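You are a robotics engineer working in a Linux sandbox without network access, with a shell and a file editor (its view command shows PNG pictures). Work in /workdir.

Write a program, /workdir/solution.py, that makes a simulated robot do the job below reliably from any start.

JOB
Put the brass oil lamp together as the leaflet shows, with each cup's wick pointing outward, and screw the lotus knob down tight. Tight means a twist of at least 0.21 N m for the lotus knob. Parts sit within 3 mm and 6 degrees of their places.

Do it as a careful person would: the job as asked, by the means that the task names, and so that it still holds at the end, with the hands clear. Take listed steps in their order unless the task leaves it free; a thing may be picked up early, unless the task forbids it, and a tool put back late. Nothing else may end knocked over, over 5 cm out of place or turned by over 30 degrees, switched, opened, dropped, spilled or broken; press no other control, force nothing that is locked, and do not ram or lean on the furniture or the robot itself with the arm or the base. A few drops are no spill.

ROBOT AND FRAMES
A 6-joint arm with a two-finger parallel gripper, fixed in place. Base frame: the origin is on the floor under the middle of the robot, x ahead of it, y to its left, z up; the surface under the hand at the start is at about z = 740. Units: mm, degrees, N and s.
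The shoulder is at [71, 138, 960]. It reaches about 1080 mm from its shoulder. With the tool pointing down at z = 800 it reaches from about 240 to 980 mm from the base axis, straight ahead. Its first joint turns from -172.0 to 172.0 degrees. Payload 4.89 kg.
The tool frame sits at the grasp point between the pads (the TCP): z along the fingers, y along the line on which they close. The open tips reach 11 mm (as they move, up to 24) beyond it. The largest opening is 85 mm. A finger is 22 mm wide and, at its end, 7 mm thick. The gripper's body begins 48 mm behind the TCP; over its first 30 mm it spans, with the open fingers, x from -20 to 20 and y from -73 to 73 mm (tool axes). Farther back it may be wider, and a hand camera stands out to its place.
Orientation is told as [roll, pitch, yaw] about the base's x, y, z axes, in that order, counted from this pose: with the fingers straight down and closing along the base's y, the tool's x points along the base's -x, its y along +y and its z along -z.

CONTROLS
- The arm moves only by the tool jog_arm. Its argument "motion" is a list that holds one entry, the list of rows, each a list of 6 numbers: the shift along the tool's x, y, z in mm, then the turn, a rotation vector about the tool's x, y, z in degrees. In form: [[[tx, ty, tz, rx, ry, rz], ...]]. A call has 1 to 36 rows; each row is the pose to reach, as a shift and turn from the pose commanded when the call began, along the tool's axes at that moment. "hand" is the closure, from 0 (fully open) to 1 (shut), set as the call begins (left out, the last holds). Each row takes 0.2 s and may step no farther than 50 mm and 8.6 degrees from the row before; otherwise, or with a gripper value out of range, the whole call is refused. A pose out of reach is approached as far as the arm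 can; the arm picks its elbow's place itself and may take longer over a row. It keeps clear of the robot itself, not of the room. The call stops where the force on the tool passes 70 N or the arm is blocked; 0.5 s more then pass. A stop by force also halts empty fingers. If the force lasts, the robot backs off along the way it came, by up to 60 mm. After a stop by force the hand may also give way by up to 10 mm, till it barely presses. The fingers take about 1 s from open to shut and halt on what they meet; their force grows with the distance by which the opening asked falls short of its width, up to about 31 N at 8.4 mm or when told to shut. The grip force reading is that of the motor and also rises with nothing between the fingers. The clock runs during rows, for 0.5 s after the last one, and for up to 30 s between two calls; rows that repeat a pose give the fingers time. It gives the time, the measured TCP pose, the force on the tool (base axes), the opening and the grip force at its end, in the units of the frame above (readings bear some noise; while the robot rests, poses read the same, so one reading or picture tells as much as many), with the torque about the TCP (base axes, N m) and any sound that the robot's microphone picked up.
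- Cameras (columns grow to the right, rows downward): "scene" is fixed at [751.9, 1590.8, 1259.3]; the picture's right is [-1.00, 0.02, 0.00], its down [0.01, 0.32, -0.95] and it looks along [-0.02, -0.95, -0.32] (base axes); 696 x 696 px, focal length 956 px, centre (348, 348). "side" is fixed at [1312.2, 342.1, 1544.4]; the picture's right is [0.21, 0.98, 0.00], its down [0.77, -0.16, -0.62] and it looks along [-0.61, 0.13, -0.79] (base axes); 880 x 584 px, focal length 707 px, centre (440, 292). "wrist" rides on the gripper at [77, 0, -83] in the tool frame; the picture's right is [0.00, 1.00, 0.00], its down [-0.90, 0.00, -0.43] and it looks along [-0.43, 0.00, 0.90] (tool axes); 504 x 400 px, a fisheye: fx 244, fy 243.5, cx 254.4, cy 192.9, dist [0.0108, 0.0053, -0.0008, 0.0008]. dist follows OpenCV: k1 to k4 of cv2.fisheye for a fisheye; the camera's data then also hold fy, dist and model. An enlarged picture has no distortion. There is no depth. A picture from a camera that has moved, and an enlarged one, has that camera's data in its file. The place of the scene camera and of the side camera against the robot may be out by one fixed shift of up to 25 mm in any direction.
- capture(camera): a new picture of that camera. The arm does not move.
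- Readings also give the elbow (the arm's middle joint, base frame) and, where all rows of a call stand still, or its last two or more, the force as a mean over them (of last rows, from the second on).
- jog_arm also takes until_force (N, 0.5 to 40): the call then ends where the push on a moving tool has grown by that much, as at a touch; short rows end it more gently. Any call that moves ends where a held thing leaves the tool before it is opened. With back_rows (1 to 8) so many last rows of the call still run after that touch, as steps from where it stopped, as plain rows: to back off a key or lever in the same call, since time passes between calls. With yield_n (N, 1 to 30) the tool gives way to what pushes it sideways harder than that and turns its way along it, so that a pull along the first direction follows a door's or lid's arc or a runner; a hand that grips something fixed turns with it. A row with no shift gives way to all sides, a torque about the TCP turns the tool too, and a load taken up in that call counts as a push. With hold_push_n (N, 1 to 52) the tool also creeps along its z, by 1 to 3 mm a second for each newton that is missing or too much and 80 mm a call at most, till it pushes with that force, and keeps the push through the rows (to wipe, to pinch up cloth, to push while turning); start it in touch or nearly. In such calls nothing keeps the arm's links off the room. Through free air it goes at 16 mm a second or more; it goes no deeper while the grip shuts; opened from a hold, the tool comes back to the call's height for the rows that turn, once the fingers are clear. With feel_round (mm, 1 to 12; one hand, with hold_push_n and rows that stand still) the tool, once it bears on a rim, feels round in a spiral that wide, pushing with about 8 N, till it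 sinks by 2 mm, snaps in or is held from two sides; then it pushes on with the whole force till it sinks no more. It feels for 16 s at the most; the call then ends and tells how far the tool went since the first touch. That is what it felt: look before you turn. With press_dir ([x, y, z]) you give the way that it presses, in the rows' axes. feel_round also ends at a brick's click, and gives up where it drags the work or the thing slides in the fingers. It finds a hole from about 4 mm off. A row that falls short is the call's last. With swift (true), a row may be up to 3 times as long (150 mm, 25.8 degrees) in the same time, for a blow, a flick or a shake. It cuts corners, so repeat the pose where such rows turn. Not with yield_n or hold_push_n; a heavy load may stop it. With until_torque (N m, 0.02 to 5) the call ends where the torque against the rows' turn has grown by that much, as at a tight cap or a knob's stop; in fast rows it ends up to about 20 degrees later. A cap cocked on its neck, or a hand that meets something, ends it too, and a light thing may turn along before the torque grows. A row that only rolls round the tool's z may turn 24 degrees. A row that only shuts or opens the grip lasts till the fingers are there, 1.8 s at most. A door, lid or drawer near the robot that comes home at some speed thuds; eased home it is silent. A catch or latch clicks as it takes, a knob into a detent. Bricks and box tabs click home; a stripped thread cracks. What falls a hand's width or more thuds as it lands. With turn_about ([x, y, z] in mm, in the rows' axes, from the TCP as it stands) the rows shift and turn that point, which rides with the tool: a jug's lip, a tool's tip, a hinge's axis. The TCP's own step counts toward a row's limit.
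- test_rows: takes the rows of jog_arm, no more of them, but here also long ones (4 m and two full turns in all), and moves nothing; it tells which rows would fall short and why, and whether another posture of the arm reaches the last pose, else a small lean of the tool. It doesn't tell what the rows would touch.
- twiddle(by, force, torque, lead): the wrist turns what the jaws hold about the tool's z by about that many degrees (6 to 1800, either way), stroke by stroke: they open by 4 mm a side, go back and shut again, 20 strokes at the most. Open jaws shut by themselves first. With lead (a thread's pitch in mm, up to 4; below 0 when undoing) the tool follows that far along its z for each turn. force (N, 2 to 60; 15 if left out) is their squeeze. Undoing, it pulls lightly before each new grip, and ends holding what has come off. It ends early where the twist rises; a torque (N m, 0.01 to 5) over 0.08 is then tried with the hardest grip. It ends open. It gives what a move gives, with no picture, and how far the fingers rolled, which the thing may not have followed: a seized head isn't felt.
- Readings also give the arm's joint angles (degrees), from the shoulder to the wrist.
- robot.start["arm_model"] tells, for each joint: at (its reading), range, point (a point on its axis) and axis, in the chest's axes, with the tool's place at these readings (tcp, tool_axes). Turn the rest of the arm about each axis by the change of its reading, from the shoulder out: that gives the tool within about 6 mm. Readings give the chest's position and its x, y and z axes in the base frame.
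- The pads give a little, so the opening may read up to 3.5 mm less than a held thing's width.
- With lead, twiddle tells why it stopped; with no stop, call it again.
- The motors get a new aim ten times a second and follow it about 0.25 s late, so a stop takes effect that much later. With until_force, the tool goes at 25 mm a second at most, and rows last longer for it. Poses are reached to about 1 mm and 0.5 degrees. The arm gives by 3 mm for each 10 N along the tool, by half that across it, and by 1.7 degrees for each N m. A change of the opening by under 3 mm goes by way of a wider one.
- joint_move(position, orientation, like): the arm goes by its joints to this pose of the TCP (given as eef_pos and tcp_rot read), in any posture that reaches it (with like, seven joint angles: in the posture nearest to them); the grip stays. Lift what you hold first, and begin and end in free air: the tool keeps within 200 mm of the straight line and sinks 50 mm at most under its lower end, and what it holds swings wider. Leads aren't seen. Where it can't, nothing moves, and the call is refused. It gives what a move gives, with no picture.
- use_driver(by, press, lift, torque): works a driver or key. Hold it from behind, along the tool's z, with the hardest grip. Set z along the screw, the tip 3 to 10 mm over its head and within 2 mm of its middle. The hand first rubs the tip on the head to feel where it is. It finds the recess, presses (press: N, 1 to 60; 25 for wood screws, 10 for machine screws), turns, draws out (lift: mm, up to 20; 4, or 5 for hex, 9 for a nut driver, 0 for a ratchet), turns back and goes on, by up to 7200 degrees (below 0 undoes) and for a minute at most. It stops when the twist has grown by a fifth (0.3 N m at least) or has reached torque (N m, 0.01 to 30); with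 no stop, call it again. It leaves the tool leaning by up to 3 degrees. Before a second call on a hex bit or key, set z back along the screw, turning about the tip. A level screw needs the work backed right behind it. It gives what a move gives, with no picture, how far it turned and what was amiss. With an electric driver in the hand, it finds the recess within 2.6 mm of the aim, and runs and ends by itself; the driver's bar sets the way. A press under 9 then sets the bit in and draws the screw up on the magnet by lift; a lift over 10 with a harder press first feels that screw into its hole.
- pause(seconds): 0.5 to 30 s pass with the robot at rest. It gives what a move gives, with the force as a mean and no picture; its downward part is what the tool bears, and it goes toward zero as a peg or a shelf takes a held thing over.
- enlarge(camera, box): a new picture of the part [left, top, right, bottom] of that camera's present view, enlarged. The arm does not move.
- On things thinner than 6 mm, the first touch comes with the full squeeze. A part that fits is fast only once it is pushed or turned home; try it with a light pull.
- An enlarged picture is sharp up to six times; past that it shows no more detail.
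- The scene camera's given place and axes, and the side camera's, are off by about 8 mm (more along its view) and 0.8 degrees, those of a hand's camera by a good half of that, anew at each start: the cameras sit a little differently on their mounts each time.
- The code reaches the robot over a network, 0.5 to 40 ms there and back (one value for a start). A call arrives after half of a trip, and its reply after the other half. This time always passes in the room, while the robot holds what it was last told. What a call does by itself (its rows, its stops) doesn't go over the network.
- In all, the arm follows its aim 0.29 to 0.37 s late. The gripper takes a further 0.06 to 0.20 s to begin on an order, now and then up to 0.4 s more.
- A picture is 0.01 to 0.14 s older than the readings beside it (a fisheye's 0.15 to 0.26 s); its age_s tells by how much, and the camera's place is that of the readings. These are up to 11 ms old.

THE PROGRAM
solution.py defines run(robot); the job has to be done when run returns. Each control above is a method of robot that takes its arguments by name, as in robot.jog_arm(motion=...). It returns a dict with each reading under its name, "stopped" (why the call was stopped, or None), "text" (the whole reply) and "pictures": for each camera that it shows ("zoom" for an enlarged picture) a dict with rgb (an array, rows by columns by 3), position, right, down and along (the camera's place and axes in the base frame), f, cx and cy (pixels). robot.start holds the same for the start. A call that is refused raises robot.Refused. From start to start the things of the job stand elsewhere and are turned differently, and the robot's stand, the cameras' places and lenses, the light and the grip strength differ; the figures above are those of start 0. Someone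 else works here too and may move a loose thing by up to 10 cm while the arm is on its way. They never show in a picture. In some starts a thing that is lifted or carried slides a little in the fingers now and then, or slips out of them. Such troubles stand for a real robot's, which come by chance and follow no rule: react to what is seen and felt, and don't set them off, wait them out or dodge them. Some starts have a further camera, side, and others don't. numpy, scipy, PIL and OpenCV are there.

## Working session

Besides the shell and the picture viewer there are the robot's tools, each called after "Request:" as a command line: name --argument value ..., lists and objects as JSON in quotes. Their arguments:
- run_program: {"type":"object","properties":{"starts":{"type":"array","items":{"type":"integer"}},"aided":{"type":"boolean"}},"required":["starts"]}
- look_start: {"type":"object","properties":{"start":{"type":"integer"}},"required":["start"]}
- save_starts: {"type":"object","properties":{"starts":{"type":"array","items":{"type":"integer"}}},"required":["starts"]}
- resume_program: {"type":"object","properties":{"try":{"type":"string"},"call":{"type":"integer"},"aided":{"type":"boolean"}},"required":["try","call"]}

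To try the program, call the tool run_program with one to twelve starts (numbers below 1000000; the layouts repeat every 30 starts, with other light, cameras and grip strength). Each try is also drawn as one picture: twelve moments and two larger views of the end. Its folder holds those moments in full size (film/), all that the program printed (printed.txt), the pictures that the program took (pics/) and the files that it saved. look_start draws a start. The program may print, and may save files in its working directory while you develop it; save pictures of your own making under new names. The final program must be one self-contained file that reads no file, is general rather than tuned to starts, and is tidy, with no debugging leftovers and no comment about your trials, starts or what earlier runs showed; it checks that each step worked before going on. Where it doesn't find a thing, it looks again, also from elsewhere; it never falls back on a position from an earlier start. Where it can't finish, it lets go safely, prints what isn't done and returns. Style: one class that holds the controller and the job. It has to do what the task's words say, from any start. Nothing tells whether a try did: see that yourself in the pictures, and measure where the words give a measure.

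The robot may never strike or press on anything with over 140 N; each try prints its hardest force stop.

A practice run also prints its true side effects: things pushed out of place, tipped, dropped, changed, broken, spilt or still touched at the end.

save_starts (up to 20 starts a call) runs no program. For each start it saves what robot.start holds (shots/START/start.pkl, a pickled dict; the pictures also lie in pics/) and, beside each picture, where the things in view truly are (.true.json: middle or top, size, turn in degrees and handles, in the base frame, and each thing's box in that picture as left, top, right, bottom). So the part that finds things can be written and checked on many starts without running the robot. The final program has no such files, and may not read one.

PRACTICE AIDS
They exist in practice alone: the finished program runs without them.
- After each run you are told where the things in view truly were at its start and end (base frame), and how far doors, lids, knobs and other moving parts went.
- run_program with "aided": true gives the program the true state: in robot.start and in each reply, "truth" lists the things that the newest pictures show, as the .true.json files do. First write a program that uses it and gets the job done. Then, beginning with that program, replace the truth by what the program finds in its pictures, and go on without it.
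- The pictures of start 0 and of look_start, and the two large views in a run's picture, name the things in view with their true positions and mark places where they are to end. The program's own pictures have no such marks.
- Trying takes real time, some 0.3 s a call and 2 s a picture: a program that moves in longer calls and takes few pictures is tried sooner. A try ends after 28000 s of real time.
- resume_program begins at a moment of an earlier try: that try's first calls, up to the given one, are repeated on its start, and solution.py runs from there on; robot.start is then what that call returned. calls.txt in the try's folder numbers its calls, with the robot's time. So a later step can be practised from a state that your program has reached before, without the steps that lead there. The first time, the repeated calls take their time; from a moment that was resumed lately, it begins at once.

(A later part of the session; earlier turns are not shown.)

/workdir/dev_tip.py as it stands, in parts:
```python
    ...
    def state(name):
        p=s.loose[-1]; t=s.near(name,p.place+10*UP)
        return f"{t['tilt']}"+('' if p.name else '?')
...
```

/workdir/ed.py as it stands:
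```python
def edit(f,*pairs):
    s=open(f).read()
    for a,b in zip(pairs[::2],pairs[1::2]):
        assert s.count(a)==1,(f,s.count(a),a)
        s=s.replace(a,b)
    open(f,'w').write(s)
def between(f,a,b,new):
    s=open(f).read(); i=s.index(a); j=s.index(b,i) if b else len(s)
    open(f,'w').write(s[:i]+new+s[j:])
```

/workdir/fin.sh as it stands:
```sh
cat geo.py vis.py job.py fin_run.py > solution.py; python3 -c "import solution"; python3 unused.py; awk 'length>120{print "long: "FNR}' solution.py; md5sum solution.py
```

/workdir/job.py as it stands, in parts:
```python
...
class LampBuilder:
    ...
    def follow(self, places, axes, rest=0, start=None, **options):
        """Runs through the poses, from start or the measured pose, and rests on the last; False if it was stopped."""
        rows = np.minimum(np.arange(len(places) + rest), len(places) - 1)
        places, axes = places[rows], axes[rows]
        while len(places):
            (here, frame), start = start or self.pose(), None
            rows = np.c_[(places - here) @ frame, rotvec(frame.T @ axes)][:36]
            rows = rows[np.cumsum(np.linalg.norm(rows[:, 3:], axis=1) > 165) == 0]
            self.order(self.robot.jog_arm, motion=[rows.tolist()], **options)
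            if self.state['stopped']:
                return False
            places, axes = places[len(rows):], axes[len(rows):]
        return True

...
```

```bash
cd /workdir && python3 - <<'E'
from ed import edit
edit('job.py',
'''            if self.state['stopped']:
                return False
            places, axes = places[len(rows):], axes[len(rows):]
''','''            if not self.state['stopped']:
                places, axes = places[len(rows):], axes[len(rows):]
            elif self.held or 'row 1: the held thing left' not in self.state['stopped']:  # a loss may be told late
                return False
''')
E
sh fin.sh; cp solution.py old/final_D.py; diff old/final_B.py solution.py | grep -c '^[<>]'; grep -n -i -E "truth|pickle|open\(|run [0-9]|start [0-9]|debug" solution.py
```

```text
24ec8049539bb9a55babe1a5d625273f  solution.py
95
```

Request:
run_program --starts '[112,113,114,115,116,117]' --aided false

```text
start 112: the program ran to its end; ended at 1233 s after 632 calls; force stops 0; side effects: none; picture: runs/044_start112/film.png
truly, at the start (base frame, mm): lamp foot middle [799.0, 86.0, 855.0], turned 44.0 degrees; bell collar middle [936.0, 259.0, 752.0], turned 157.0 degrees; long stem middle [842.0, 261.0, 765.0], turned -100.0 degrees; wide ring middle [869.0, 334.0, 749.0], turned 66.0 degrees; five-armed carrier middle [1058.0, 161.0, 751.0], turned 166.0 degrees; short stem middle [912.0, 120.0, 758.0], turned -159.0 degrees; top bowl middle [880.0, -64.0, 753.0], turned -106.0 degrees; small bead middle [629.0, 49.0, 747.0], turned -100.0 degrees; oil cup middle [675.0, -128.0, 754.0], turned 150.0 degrees; oil cup middle [662.0, -17.0, 754.0], turned -49.0 degrees; oil cup middle [886.0, 203.0, 754.0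], turned 8.0 degrees; oil cup middle [822.0, -146.0, 754.0], turned 93.0 degrees; oil cup middle [718.0, -226.0, 754.0], turned -40.0 degrees; lotus knob middle [699.0, 32.0, 766.0], turned 63.0 degrees; press stand middle [428.0, -301.0, 837.0], turned -135.0 degrees; press barrel middle [534.0, -152.0, 768.0], turned 45.0 degrees
truly, at the end (base frame, mm): lamp foot middle [799.0, 86.0, 855.0], turned 44.0 degrees; bell collar middle [799.0, 86.0, 782.0], turned 153.0 degrees; long stem middle [798.0, 86.0, 819.0], turned -102.0 degrees; wide ring middle [798.0, 86.0, 853.0], turned 66.0 degrees; five-armed carrier middle [803.0, 90.0, 873.0], turned 133.0 degrees; short stem middle [799.0, 85.0, 902.0], turned -159.0 degrees; top bowl middle [799.0, 86.0, 933.0], turned -106.0 degrees; small bead middle [798.0, 86.0, 953.0], turned -101.0 degrees; oil cup middle [785.0, 16.0, 881.0], turned -102.0 degrees; oil cup middle [860.0, 52.0, 881.0], turned -28.0 degrees; oil cup middle [728.0, 77.0, 881.0], turned -173.0 degrees; oil cup middle [849.0, 134.0, 881.0], turned 42.0 degrees; oil cup middle [769.0, 150.0, 881.0], turned 113.0 degrees; lotus knob middle [799.0, 86.0, 986.0], turned 35.0 degrees
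Trouble: the oil cup slipped out of the fingers.
Trouble: the fingers did not close on the oil cup.
The lamp is built and its knob is tight.

start 113: the program ran to its end; ended at 912 s after 428 calls; force stops 0; side effects: none; picture: runs/044_start113/film.png
truly, at the start (base frame, mm): lamp foot middle [690.0, -189.0, 855.0], turned 85.0 degrees; bell collar middle [810.0, -343.0, 752.0], turned -8.0 degrees; long stem middle [708.0, -305.0, 765.0], turned -84.0 degrees; wide ring middle [581.0, -141.0, 749.0], turned -101.0 degrees; five-armed carrier middle [592.0, -380.0, 751.0], turned 97.0 degrees; short stem middle [749.0, -457.0, 758.0], turned -91.0 degrees; top bowl middle [842.0, -236.0, 753.0], turned -82.0 degrees; small bead middle [498.0, -40.0, 747.0], turned -85.0 degrees; oil cup middle [766.0, -27.0, 754.0], turned 37.0 degrees; oil cup middle [662.0, 44.0, 754.0], turned -19.0 degrees; oil cup middle [561.0, -42.0, 754.0], turned 128.0 degrees; oil cup middle [505.0, 67.0, 754.0], turned 27.0 degrees; oil cup middle [678.0, -69.0, 754.0], turned -17.0 degrees; lotus knob middle [806.0, 40.0, 766.0], turned 24.0 degrees; wooden piston middle [630.0, 180.0, 776.0], turned -90.0 degrees; star die middle [545.0, 170.0, 748.0], turned -90.0 degrees
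truly, at the end (base frame, mm): lamp foot middle [690.0, -189.0, 855.0], turned 85.0 degrees; bell collar middle [690.0, -190.0, 782.0], turned 10.0 degrees; long stem middle [691.0, -190.0, 819.0], turned -70.0 degrees; wide ring middle [691.0, -189.0, 853.0], turned -107.0 degrees; five-armed carrier middle [695.0, -186.0, 873.0], turned 119.0 degrees; short stem middle [691.0, -189.0, 902.0], turned -79.0 degrees; top bowl middle [691.0, -189.0, 933.0], turned -82.0 degrees; small bead middle [691.0, -189.0, 953.0], turned -79.0 degrees; oil cup middle [752.0, -155.0, 881.0], turned 29.0 degrees; oil cup middle [677.0, -119.0, 881.0], turned 100.0 degrees; oil cup middle [660.0, -253.0, 881.0], turned -113.0 degrees; oil cup middle [741.0, -237.0, 881.0], turned -44.0 degrees; oil cup middle [620.0, -179.0, 881.0], turned 171.0 degrees; lotus knob middle [690.0, -189.0, 986.0], turned -7.0 degrees
The lamp is built and its knob is tight.

start 114: the program ran to its end; ended at 990 s after 504 calls; force stops 0; side effects: none; picture: runs/044_start114/film.png
truly, at the start (base frame, mm): lamp foot middle [721.0, 453.0, 855.0], turned 144.0 degrees; bell collar middle [909.0, 404.0, 752.0], turned -94.0 degrees; long stem middle [825.0, 378.0, 765.0], turned 155.0 degrees; wide ring middle [629.0, 264.0, 749.0], turned 149.0 degrees; five-armed carrier middle [739.0, 151.0, 751.0], turned -129.0 degrees; short stem middle [952.0, 332.0, 758.0], turned -175.0 degrees; top bowl middle [568.0, 352.0, 753.0], turned 118.0 degrees; small bead middle [419.0, 537.0, 747.0], turned 151.0 degrees; oil cup middle [822.0, 523.0, 754.0], turned -84.0 degrees; oil cup middle [497.0, 632.0, 754.0], turned 7.0 degrees; oil cup middle [673.0, 326.0, 754.0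], turned -50.0 degrees; oil cup middle [650.0, 569.0, 754.0], turned 95.0 degrees; oil cup middle [543.0, 512.0, 754.0], turned -94.0 degrees; lotus knob middle [738.0, 592.0, 766.0], turned -81.0 degrees; leaflet middle [398.0, 270.0, 873.0], turned 137.0 degrees
truly, at the end (base frame, mm): lamp foot middle [762.0, 442.0, 855.0], turned 143.0 degrees; bell collar middle [762.0, 443.0, 782.0], turned -96.0 degrees; long stem middle [762.0, 442.0, 819.0], turned 156.0 degrees; wide ring middle [762.0, 442.0, 853.0], turned 151.0 degrees; five-armed carrier middle [757.0, 446.0, 873.0], turned -130.0 degrees; short stem middle [762.0, 443.0, 902.0], turned -174.0 degrees; top bowl middle [762.0, 443.0, 933.0], turned 120.0 degrees; small bead middle [763.0, 443.0, 953.0], turned 151.0 degrees; oil cup middle [832.0, 437.0, 881.0], turned -5.0 degrees; oil cup middle [703.0, 405.0, 881.0], turned -147.0 degrees; oil cup middle [708.0, 487.0, 881.0], turned 141.0 degrees; oil cup middle [788.0, 507.0, 881.0], turned 67.0 degrees; oil cup middle [779.0, 375.0, 881.0], turned -75.0 degrees; lotus knob middle [762.0, 442.0, 986.0], turned -111.0 degrees
Trouble: the lamp foot is no longer where it was.
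The lamp is built and its knob is tight.

start 115: the program ran to its end; ended at 1050 s after 506 calls; force stops 0; side effects: none; picture: runs/044_start115/film.png
truly, at the start (base frame, mm): lamp foot middle [348.0, 688.0, 855.0], turned -161.0 degrees; bell collar middle [454.0, 825.0, 752.0], turned 5.0 degrees; long stem middle [588.0, 815.0, 765.0], turned 77.0 degrees; wide ring middle [183.0, 796.0, 749.0], turned 46.0 degrees; five-armed carrier middle [549.0, 602.0, 751.0], turned -60.0 degrees; short stem middle [385.0, 873.0, 758.0], turned -134.0 degrees; top bowl middle [372.0, 529.0, 753.0], turned 92.0 degrees; small bead middle [222.0, 722.0, 747.0], turned -86.0 degrees; oil cup middle [136.0, 497.0, 754.0], turned -120.0 degrees; oil cup middle [197.0, 604.0, 754.0], turned -111.0 degrees; oil cup middle [271.0, 829.0, 754.0], turned 34.0 degrees; oil cup middle [132.0, 720.0, 754.0], turned -14.0 degrees; oil cup middle [523.0, 758.0, 754.0], turned 60.0 degrees; lotus knob middle [218.0, 527.0, 766.0], turned -51.0 degrees; wooden piston middle [-30.0, 630.0, 776.0], turned 0.0 degrees; star die middle [-20.0, 545.0, 748.0], turned 0.0 degrees
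truly, at the end (base frame, mm): lamp foot middle [349.0, 688.0, 855.0], turned -161.0 degrees; bell collar middle [348.0, 687.0, 782.0], turned 13.0 degrees; long stem middle [348.0, 688.0, 819.0], turned 75.0 degrees; wide ring middle [348.0, 687.0, 853.0], turned 43.0 degrees; five-armed carrier middle [345.0, 682.0, 873.0], turned -24.0 degrees; short stem middle [348.0, 688.0, 902.0], turned -134.0 degrees; top bowl middle [348.0, 688.0, 933.0], turned 92.0 degrees; small bead middle [349.0, 688.0, 953.0], turned -86.0 degrees; oil cup middle [400.0, 641.0, 881.0], turned -41.0 degrees; oil cup middle [277.0, 695.0, 881.0], turned 174.0 degrees; oil cup middle [320.0, 623.0, 881.0], turned -114.0 degrees; oil cup middle [409.0, 723.0, 881.0], turned 30.0 degrees; oil cup middle [333.0, 757.0, 881.0], turned 102.0 degrees; lotus knob middle [349.0, 688.0, 986.0], turned -80.0 degrees
Trouble: the long stem is not where it was.
The lamp is built and its knob is tight.

start 116: the program ran to its end; ended at 1078 s after 512 calls; force stops 0; side effects: none; picture: runs/044_start116/film.png
truly, at the start (base frame, mm): lamp foot middle [768.0, 429.0, 855.0], turned 52.0 degrees; bell collar middle [956.0, 329.0, 752.0], turned -146.0 degrees; long stem middle [861.0, 368.0, 765.0], turned 23.0 degrees; wide ring middle [813.0, 306.0, 749.0], turned 37.0 degrees; five-armed carrier middle [706.0, 227.0, 751.0], turned 127.0 degrees; short stem middle [543.0, 194.0, 758.0], turned 13.0 degrees; top bowl middle [584.0, 317.0, 753.0], turned -158.0 degrees; small bead middle [394.0, 554.0, 747.0], turned -176.0 degrees; oil cup middle [602.0, 501.0, 754.0], turned 24.0 degrees; oil cup middle [677.0, 573.0, 754.0], turned -147.0 degrees; oil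 cup middle [500.0, 406.0, 754.0], turned 10.0 degrees; oil cup middle [347.0, 466.0, 754.0], turned -151.0 degrees; oil cup middle [485.0, 615.0, 754.0], turned -151.0 degrees; lotus knob middle [632.0, 388.0, 766.0], turned 59.0 degrees; leaflet middle [33.0, 542.0, 873.0], turned 135.0 degrees; press bridge middle [145.0, 682.0, 751.0], turned 135.0 degrees
truly, at the end (base frame, mm): lamp foot middle [712.0, 465.0, 855.0], turned 50.0 degrees; bell collar middle [712.0, 465.0, 782.0], turned -146.0 degrees; long stem middle [712.0, 466.0, 819.0], turned 17.0 degrees; wide ring middle [712.0, 465.0, 853.0], turned 32.0 degrees; five-armed carrier middle [713.0, 471.0, 873.0], turned 167.0 degrees; short stem middle [712.0, 465.0, 902.0], turned 16.0 degrees; top bowl middle [712.0, 465.0, 933.0], turned -159.0 degrees; small bead middle [712.0, 465.0, 953.0], turned 177.0 degrees; oil cup middle [652.0, 502.0, 881.0], turned 147.0 degrees; oil cup middle [739.0, 400.0, 881.0], turned -65.0 degrees; oil cup middle [783.0, 471.0, 881.0], turned 3.0 degrees; oil cup middle [658.0, 419.0, 881.0], turned -139.0 degrees; oil cup middle [728.0, 533.0, 881.0], turned 76.0 degrees; lotus knob middle [712.0, 465.0, 986.0], turned 25.0 degrees
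Trouble: the lamp foot is no longer where it was.
The lamp is built and its knob is tight.

start 117: the program ran to its end; ended at 981 s after 488 calls; force stops 0; side effects: none; picture: runs/044_start117/film.png
truly, at the start (base frame, mm): lamp foot middle [244.0, 763.0, 855.0], turned -87.0 degrees; bell collar middle [462.0, 904.0, 752.0], turned -122.0 degrees; long stem middle [434.0, 821.0, 765.0], turned 119.0 degrees; wide ring middle [335.0, 537.0, 749.0], turned -83.0 degrees; five-armed carrier middle [426.0, 656.0, 751.0], turned 174.0 degrees; short stem middle [379.0, 798.0, 758.0], turned 21.0 degrees; top bowl middle [225.0, 601.0, 753.0], turned 180.0 degrees; small bead middle [94.0, 685.0, 747.0], turned -44.0 degrees; oil cup middle [225.0, 905.0, 754.0], turned 15.0 degrees; oil cup middle [103.0, 855.0, 754.0], turned -15.0 degrees; oil cup middle [37.0, 756.0, 754.0], turned -60.0 degrees; oil cup middle [129.0, 755.0, 754.0], turned 98.0 degrees; oil cup middle [61.0, 613.0, 754.0], turned 65.0 degrees; lotus knob middle [146.0, 605.0, 766.0], turned -168.0 degrees; leaflet middle [266.0, 392.0, 873.0], turned -178.0 degrees
truly, at the end (base frame, mm): lamp foot middle [244.0, 764.0, 855.0], turned -87.0 degrees; bell collar middle [245.0, 763.0, 782.0], turned -124.0 degrees; long stem middle [244.0, 763.0, 819.0], turned 109.0 degrees; wide ring middle [244.0, 764.0, 853.0], turned -85.0 degrees; five-armed carrier middle [241.0, 769.0, 873.0], turned -154.0 degrees; short stem middle [244.0, 764.0, 902.0], turned 19.0 degrees; top bowl middle [244.0, 764.0, 933.0], turned 179.0 degrees; small bead middle [244.0, 764.0, 953.0], turned -44.0 degrees; oil cup middle [306.0, 730.0, 881.0], turned -28.0 degrees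; oil cup middle [174.0, 755.0, 881.0], turned -173.0 degrees; oil cup middle [295.0, 812.0, 881.0], turned 44.0 degrees; oil cup middle [231.0, 694.0, 881.0], turned -101.0 degrees; oil cup middle [214.0, 828.0, 881.0], turned 114.0 degrees; lotus knob middle [244.0, 764.0, 986.0], turned 165.0 degrees
The lamp is built and its knob is tight.
```

```bash
cd /workdir && md5sum solution.py old/final_D.py && wc solution.py
```

```text
24ec8049539bb9a55babe1a5d625273f  solution.py
24ec8049539bb9a55babe1a5d625273f  old/final_D.py
 1552 10149 82485 solution.py
```

Request:
run_program --starts '[118,119,120,121,122,123]'

```text
start 118: the program ran to its end; ended at 908 s after 429 calls; force stops 0; side effects: none; picture: runs/045_start118/film.png
truly, at the start (base frame, mm): lamp foot middle [366.0, 673.0, 855.0], turned 90.0 degrees; bell collar middle [334.0, 785.0, 752.0], turned 69.0 degrees; long stem middle [479.0, 797.0, 765.0], turned 161.0 degrees; wide ring middle [586.0, 792.0, 749.0], turned 52.0 degrees; five-armed carrier middle [549.0, 662.0, 751.0], turned -90.0 degrees; short stem middle [518.0, 550.0, 758.0], turned -24.0 degrees; top bowl middle [397.0, 525.0, 753.0], turned -83.0 degrees; small bead middle [148.0, 526.0, 747.0], turned 110.0 degrees; oil cup middle [257.0, 751.0, 754.0], turned -83.0 degrees; oil cup middle [357.0, 850.0, 754.0], turned 176.0 degrees; oil cup middle [82.0, 794.0, 754.0], turned 108.0 degrees; oil cup middle [101.0, 712.0, 754.0], turned -166.0 degrees; oil cup middle [207.0, 618.0, 754.0], turned -50.0 degrees; lotus knob middle [126.0, 633.0, 766.0], turned -172.0 degrees; leaflet middle [325.0, 324.0, 873.0], turned -178.0 degrees; star die middle [-20.0, 545.0, 748.0], turned 0.0 degrees
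truly, at the end (base frame, mm): lamp foot middle [365.0, 673.0, 855.0], turned 90.0 degrees; bell collar middle [365.0, 674.0, 782.0], turned 71.0 degrees; long stem middle [365.0, 673.0, 819.0], turned 161.0 degrees; wide ring middle [365.0, 674.0, 853.0], turned 54.0 degrees; five-armed carrier middle [359.0, 674.0, 873.0], turned -94.0 degrees; short stem middle [366.0, 674.0, 902.0], turned -24.0 degrees; top bowl middle [365.0, 674.0, 933.0], turned -82.0 degrees; small bead middle [365.0, 674.0, 953.0], turned 103.0 degrees; oil cup middle [294.0, 679.0, 881.0], turned 176.0 degrees; oil cup middle [338.0, 608.0, 881.0], turned -112.0 degrees; oil cup middle [348.0, 742.0, 881.0], turned 103.0 degrees; oil cup middle [424.0, 710.0, 881.0], turned 32.0 degrees; oil cup middle [418.0, 628.0, 881.0], turned -40.0 degrees; lotus knob middle [365.0, 673.0, 986.0], turned 159.0 degrees
The lamp is built and its knob is tight.

start 119: the program ran to its end; ended at 1027 s after 468 calls; force stops 0; side effects: none; picture: runs/045_start119/film.png
truly, at the start (base frame, mm): lamp foot middle [219.0, 749.0, 855.0], turned -172.0 degrees; bell collar middle [491.0, 889.0, 752.0], turned 19.0 degrees; long stem middle [307.0, 872.0, 765.0], turned 114.0 degrees; wide ring middle [267.0, 625.0, 749.0], turned 144.0 degrees; five-armed carrier middle [437.0, 641.0, 751.0], turned 45.0 degrees; short stem middle [444.0, 791.0, 758.0], turned -57.0 degrees; top bowl middle [42.0, 583.0, 753.0], turned -170.0 degrees; small bead middle [17.0, 688.0, 747.0], turned 118.0 degrees; oil cup middle [190.0, 623.0, 754.0], turned -20.0 degrees; oil cup middle [98.0, 910.0, 754.0], turned -36.0 degrees; oil cup middle [204.0, 876.0, 754.0], turned -146.0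 degrees; oil cup middle [57.0, 764.0, 754.0], turned -159.0 degrees; oil cup middle [26.0, 900.0, 754.0], turned 106.0 degrees; lotus knob middle [82.0, 674.0, 766.0], turned -16.0 degrees; leaflet middle [226.0, 397.0, 873.0], turned 175.0 degrees; wooden piston middle [-130.0, 680.0, 776.0], turned 0.0 degrees
truly, at the end (base frame, mm): lamp foot middle [219.0, 749.0, 855.0], turned -172.0 degrees; bell collar middle [218.0, 749.0, 782.0], turned 20.0 degrees; long stem middle [218.0, 749.0, 819.0], turned 115.0 degrees; wide ring middle [219.0, 749.0, 853.0], turned 143.0 degrees; five-armed carrier middle [224.0, 746.0, 873.0], turned 60.0 degrees; short stem middle [219.0, 748.0, 902.0], turned -71.0 degrees; top bowl middle [219.0, 749.0, 933.0], turned -169.0 degrees; small bead middle [219.0, 748.0, 953.0], turned 116.0 degrees; oil cup middle [149.0, 742.0, 881.0], turned -174.0 degrees; oil cup middle [205.0, 680.0, 881.0], turned -103.0 degrees; oil cup middle [271.0, 796.0, 881.0], turned 42.0 degrees; oil cup middle [280.0, 713.0, 881.0], turned -30.0 degrees; oil cup middle [190.0, 813.0, 881.0], turned 113.0 degrees; lotus knob middle [219.0, 749.0, 986.0], turned -45.0 degrees
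The lamp is built and its knob is tight.

start 120: the program ran to its end; ended at 1304 s after 600 calls; force stops 0; side effects: none; picture: runs/045_start120/film.png
truly, at the start (base frame, mm): lamp foot middle [662.0, 422.0, 855.0], turned 135.0 degrees; bell collar middle [789.0, 382.0, 752.0], turned 50.0 degrees; long stem middle [846.0, 442.0, 765.0], turned 158.0 degrees; wide ring middle [661.0, 263.0, 749.0], turned -11.0 degrees; five-armed carrier middle [915.0, 317.0, 751.0], turned -132.0 degrees; short stem middle [1025.0, 356.0, 758.0], turned -47.0 degrees; top bowl middle [551.0, 334.0, 753.0], turned -21.0 degrees; small bead middle [468.0, 522.0, 747.0], turned -124.0 degrees; oil cup middle [800.0, 509.0, 754.0], turned 150.0 degrees; oil cup middle [623.0, 692.0, 754.0], turned 120.0 degrees; oil cup middle [697.0, 562.0, 754.0], turned -160.0 degrees; oil cup middle [572.0, 490.0, 754.0], turned 169.0 degrees; oil cup middle [642.0, 600.0, 754.0], turned 48.0 degrees; lotus knob middle [725.0, 495.0, 766.0], turned -125.0 degrees; leaflet middle [501.0, 149.0, 873.0], turned 134.0 degrees; star die middle [371.0, 541.0, 748.0], turned -45.0 degrees
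truly, at the end (base frame, mm): lamp foot middle [662.0, 423.0, 855.0], turned 135.0 degrees; bell collar middle [662.0, 422.0, 782.0], turned 59.0 degrees; long stem middle [661.0, 423.0, 819.0], turned 162.0 degrees; wide ring middle [662.0, 423.0, 853.0], turned -11.0 degrees; five-armed carrier middle [656.0, 427.0, 873.0], turned -127.0 degrees; short stem middle [662.0, 423.0, 902.0], turned -47.0 degrees; top bowl middle [662.0, 423.0, 933.0], turned -20.0 degrees; small bead middle [662.0, 423.0, 953.0], turned -125.0 degrees; oil cup middle [732.0, 422.0, 881.0], turned -1.0 degrees; oil cup middle [684.0, 490.0, 881.0], turned 71.0 degrees; oil cup middle [682.0, 356.0, 881.0], turned -75.0 degrees; oil cup middle [604.0, 383.0, 881.0], turned -145.0 degrees; oil cup middle [605.0, 466.0, 881.0], turned 143.0 degrees; lotus knob middle [662.0, 423.0, 986.0], turned -161.0 degrees
Trouble: the oil cup slipped out of the fingers.
The lamp is built and its knob is tight.

start 121: the program ran to its end; ended at 976 s after 483 calls; force stops 0; side effects: none; picture: runs/045_start121/film.png
truly, at the start (base frame, mm): lamp foot middle [101.0, 806.0, 855.0], turned 176.0 degrees; bell collar middle [443.0, 861.0, 752.0], turned -105.0 degrees; long stem middle [361.0, 880.0, 765.0], turned 148.0 degrees; wide ring middle [285.0, 837.0, 749.0], turned 58.0 degrees; five-armed carrier middle [427.0, 623.0, 751.0], turned -180.0 degrees; short stem middle [199.0, 761.0, 758.0], turned -82.0 degrees; top bowl middle [261.0, 650.0, 753.0], turned -155.0 degrees; small bead middle [150.0, 613.0, 747.0], turned 165.0 degrees; oil cup middle [246.0, 915.0, 754.0], turned 91.0 degrees; oil cup middle [170.0, 679.0, 754.0], turned -80.0 degrees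; oil cup middle [-63.0, 814.0, 754.0], turned -86.0 degrees; oil cup middle [-7.0, 563.0, 754.0], turned 77.0 degrees; oil cup middle [35.0, 670.0, 754.0], turned -59.0 degrees; lotus knob middle [-6.0, 790.0, 766.0], turned 94.0 degrees; leaflet middle [-310.0, 406.0, 873.0], turned 180.0 degrees; press bridge middle [-330.0, 585.0, 751.0], turned 180.0 degrees
truly, at the end (base frame, mm): lamp foot middle [100.0, 805.0, 855.0], turned 176.0 degrees; bell collar middle [100.0, 805.0, 782.0], turned -101.0 degrees; long stem middle [100.0, 806.0, 819.0], turned 161.0 degrees; wide ring middle [101.0, 805.0, 853.0], turned 48.0 degrees; five-armed carrier middle [105.0, 809.0, 873.0], turned 134.0 degrees; short stem middle [100.0, 805.0, 902.0], turned -82.0 degrees; top bowl middle [100.0, 805.0, 933.0], turned -154.0 degrees; small bead middle [100.0, 805.0, 953.0], turned 172.0 degrees; oil cup middle [88.0, 736.0, 881.0], turned -98.0 degrees; oil cup middle [30.0, 795.0, 881.0], turned -173.0 degrees; oil cup middle [162.0, 771.0, 881.0], turned -28.0 degrees; oil cup middle [151.0, 854.0, 881.0], turned 45.0 degrees; oil cup middle [69.0, 868.0, 881.0], turned 116.0 degrees; lotus knob middle [100.0, 805.0, 986.0], turned 61.0 degrees
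The lamp is built and its knob is tight.

start 122: the program ran to its end; ended at 1111 s after 593 calls; force stops 0; side effects: none; picture: runs/045_start122/film.png
truly, at the start (base frame, mm): lamp foot middle [316.0, 813.0, 855.0], turned 176.0 degrees; bell collar middle [432.0, 844.0, 752.0], turned 35.0 degrees; long stem middle [448.0, 737.0, 765.0], turned 142.0 degrees; wide ring middle [534.0, 873.0, 749.0], turned 55.0 degrees; five-armed carrier middle [503.0, 616.0, 751.0], turned 10.0 degrees; short stem middle [275.0, 510.0, 758.0], turned 124.0 degrees; top bowl middle [355.0, 662.0, 753.0], turned -101.0 degrees; small bead middle [75.0, 632.0, 747.0], turned 179.0 degrees; oil cup middle [245.0, 698.0, 754.0], turned 138.0 degrees; oil cup middle [156.0, 742.0, 754.0], turned -74.0 degrees; oil cup middle [-17.0, 789.0, 754.0], turned -80.0 degrees; oil cup middle [153.0, 611.0, 754.0], turned 99.0 degrees; oil cup middle [200.0, 832.0, 754.0], turned 0.0 degrees; lotus knob middle [44.0, 748.0, 766.0], turned 84.0 degrees; leaflet middle [-260.0, 356.0, 873.0], turned 180.0 degrees; wooden piston middle [-80.0, 630.0, 776.0], turned 0.0 degrees
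truly, at the end (base frame, mm): lamp foot middle [315.0, 812.0, 855.0], turned 176.0 degrees; bell collar middle [315.0, 813.0, 782.0], turned 26.0 degrees; long stem middle [315.0, 812.0, 819.0], turned 143.0 degrees; wide ring middle [315.0, 812.0, 853.0], turned 60.0 degrees; five-armed carrier middle [314.0, 806.0, 873.0], turned -19.0 degrees; short stem middle [316.0, 812.0, 902.0], turned 95.0 degrees; top bowl middle [316.0, 812.0, 933.0], turned -100.0 degrees; small bead middle [124.0, 663.0, 752.0], turned 2.0 degrees; oil cup middle [373.0, 770.0, 881.0], turned -37.0 degrees; oil cup middle [373.0, 852.0, 881.0], turned 36.0 degrees; oil cup middle [246.0, 813.0, 881.0], turned 179.0 degrees; oil cup middle [295.0, 880.0, 881.0], turned 107.0 degrees; oil cup middle [294.0, 746.0, 881.0], turned -106.0 degrees; lotus knob middle [44.0, 748.0, 766.0], turned 84.0 degrees
Trouble: the small bead slipped out of the fingers.
Trouble: the small bead was not found.
Trouble: the small bead was not found.
Trouble: the small bead was not found.
Trouble: the small bead was not found.
Not done: small bead, lotus knob, tightening the knob

start 123: the program ran to its end; ended at 867 s after 420 calls; force stops 0; side effects: none; picture: runs/045_start123/film.png
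truly, at the start (base frame, mm): lamp foot middle [193.0, 773.0, 855.0], turned -42.0 degrees; bell collar middle [405.0, 814.0, 752.0], turned -52.0 degrees; long stem middle [371.0, 726.0, 765.0], turned 66.0 degrees; wide ring middle [437.0, 727.0, 749.0], turned -4.0 degrees; five-armed carrier middle [368.0, 576.0, 751.0], turned 175.0 degrees; short stem middle [249.0, 643.0, 758.0], turned 118.0 degrees; top bowl middle [179.0, 549.0, 753.0], turned 179.0 degrees; small bead middle [25.0, 619.0, 747.0], turned 129.0 degrees; oil cup middle [49.0, 841.0, 754.0], turned -123.0 degrees; oil cup middle [-1.0, 751.0, 754.0], turned 52.0 degrees; oil cup middle [-39.0, 553.0, 754.0], turned -12.0 degrees; oil cup middle [-84.0, 779.0, 754.0], turned -90.0 degrees; oil cup middle [40.0, 527.0, 754.0], turned -84.0 degrees; lotus knob middle [-56.0, 660.0, 766.0], turned -124.0 degrees; leaflet middle [161.0, 362.0, 873.0], turned 178.0 degrees; star die middle [-170.0, 545.0, 748.0], turned 0.0 degrees
truly, at the end (base frame, mm): lamp foot middle [193.0, 773.0, 855.0], turned -42.0 degrees; bell collar middle [192.0, 773.0, 782.0], turned -43.0 degrees; long stem middle [193.0, 773.0, 819.0], turned 71.0 degrees; wide ring middle [193.0, 773.0, 853.0], turned -7.0 degrees; five-armed carrier middle [191.0, 778.0, 873.0], turned -159.0 degrees; short stem middle [193.0, 773.0, 902.0], turned 115.0 degrees; top bowl middle [192.0, 773.0, 933.0], turned 178.0 degrees; small bead middle [193.0, 773.0, 953.0], turned 127.0 degrees; oil cup middle [174.0, 704.0, 881.0], turned -105.0 degrees; oil cup middle [168.0, 838.0, 881.0], turned 110.0 degrees; oil cup middle [251.0, 734.0, 881.0], turned -34.0 degrees; oil cup middle [122.0, 769.0, 881.0], turned -178.0 degrees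; oil cup middle [248.0, 816.0, 881.0], turned 39.0 degrees; lotus knob middle [193.0, 773.0, 986.0], turned -14.0 degrees
The lamp is built and its knob is tight.
```

```bash
cd /workdir; ls runs/045_start122 | head; ls runs/045_start122/pics | wc -l; tail -150 runs/045_start122/calls.txt | cut -c1-200
```

```text
calls.txt
film
film.png
pics
printed.txt
solution.py
430
444 792.5 s jog_arm
445 794.0 s jog_arm
446 797.8 s jog_arm
447 797.8 s enlarge
448 801.9 s pause
449 806.1 s jog_arm
450 809.6 s jog_arm
451 813.8 s jog_arm
452 813.9 s capture
453 816.8 s jog_arm
454 816.8 s capture
455 820.3 s jog_arm
456 820.3 s capture
457 823.5 s jog_arm
458 823.5 s capture
459 826.8 s jog_arm
460 826.8 s capture
461 830.1 s jog_arm
462 830.2 s capture
463 833.5 s jog_arm
464 833.5 s capture
465 836.6 s jog_arm
466 836.6 s capture
467 840.1 s jog_arm
468 840.2 s capture
469 843.1 s jog_arm
470 843.1 s capture
471 848.5 s jog_arm
472 854.0 s jog_arm
473 854.0 s enlarge
474 858.1 s jog_arm
475 858.2 s enlarge
476 858.2 s enlarge
477 858.3 s enlarge
478 861.8 s jog_arm
479 861.8 s enlarge
480 861.9 s enlarge
481 862.0 s enlarge
482 864.9 s jog_arm
483 864.9 s enlarge
484 870.3 s jog_arm
485 875.8 s jog_arm
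486 875.8 s enlarge
487 875.9 s enlarge
488 882.0 s jog_arm
489 887.2 s jog_arm
490 887.2 s enlarge
491 890.0 s jog_arm
492 890.0 s enlarge
493 892.7 s jog_arm
494 892.7 s enlarge
495 895.5 s jog_arm
496 896.9 s jog_arm
497 900.8 s jog_arm
498 900.8 s enlarge
499 904.9 s pause
500 908.9 s jog_arm
501 912.1 s jog_arm
502 916.4 s jog_arm
503 916.4 s capture
504 919.7 s jog_arm
505 919.7 s capture
506 923.4 s jog_arm
507 923.5 s capture
508 927.2 s jog_arm
509 927.2 s capture
510 930.5 s jog_arm
511 930.5 s capture
512 933.9 s jog_arm
513 933.9 s capture
514 937.2 s jog_arm
515 937.2 s capture
516 940.9 s jog_arm
517 941.0 s capture
518 944.7 s jog_arm
519 944.7 s capture
520 948.0 s jog_arm
521 948.0 s capture
522 953.4 s jog_arm
523 958.9 s jog_arm
524 958.9 s enlarge
525 962.8 s jog_arm
526 962.9 s enlarge
527 962.9 s enlarge
528 963.0 s enlarge
529 966.5 s jog_arm
530 966.5 s enlarge
531 966.6 s enlarge
532 966.7 s enlarge
533 970.0 s jog_arm
534 970.0 s enlarge
535 975.4 s jog_arm
536 980.8 s jog_arm
537 980.9 s enlarge
538 986.9 s jog_arm
539 992.1 s jog_arm
540 992.1 s enlarge
541 994.8 s jog_arm
542 994.9 s enlarge
543 997.6 s jog_arm
544 997.6 s enlarge
545 1000.4 s jog_arm
546 1001.9 s jog_arm
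547 1005.7 s jog_arm
548 1005.8 s enlarge
549 1009.8 s pause
550 1013.7 s jog_arm
551 1017.0 s jog_arm
552 1021.2 s jog_arm
553 1021.3 s capture
554 1024.8 s jog_arm
555 1024.8 s capture
556 1028.3 s jog_arm
557 1028.3 s capture
558 1032.4 s jog_arm
559 1032.5 s capture
560 1035.8 s jog_arm
561 1035.8 s capture
562 1039.1 s jog_arm
563 1039.1 s capture
564 1042.4 s jog_arm
565 1042.5 s capture
566 1046.5 s jog_arm
567 1046.6 s capture
568 1050.1 s jog_arm
569 1050.1 s capture
570 1053.6 s jog_arm
571 1053.6 s capture
572 1059.2 s jog_arm
573 1064.6 s jog_arm
574 1064.7 s enlarge
575 1068.6 s jog_arm
576 1068.6 s enlarge
577 1068.7 s enlarge
578 1068.8 s enlarge
579 1072.5 s jog_arm
580 1072.5 s enlarge
581 1072.6 s enlarge
582 1076.1 s jog_arm
583 1076.2 s enlarge
584 1079.2 s pause
585 1084.7 s jog_arm
586 1087.5 s jog_arm
587 1091.2 s jog_arm
588 1092.7 s jog_arm
589 1094.7 s jog_arm
590 1101.8 s jog_arm
591 1103.6 s jog_arm
592 1104.9 s jog_arm
593 1111.4 s jog_arm
```

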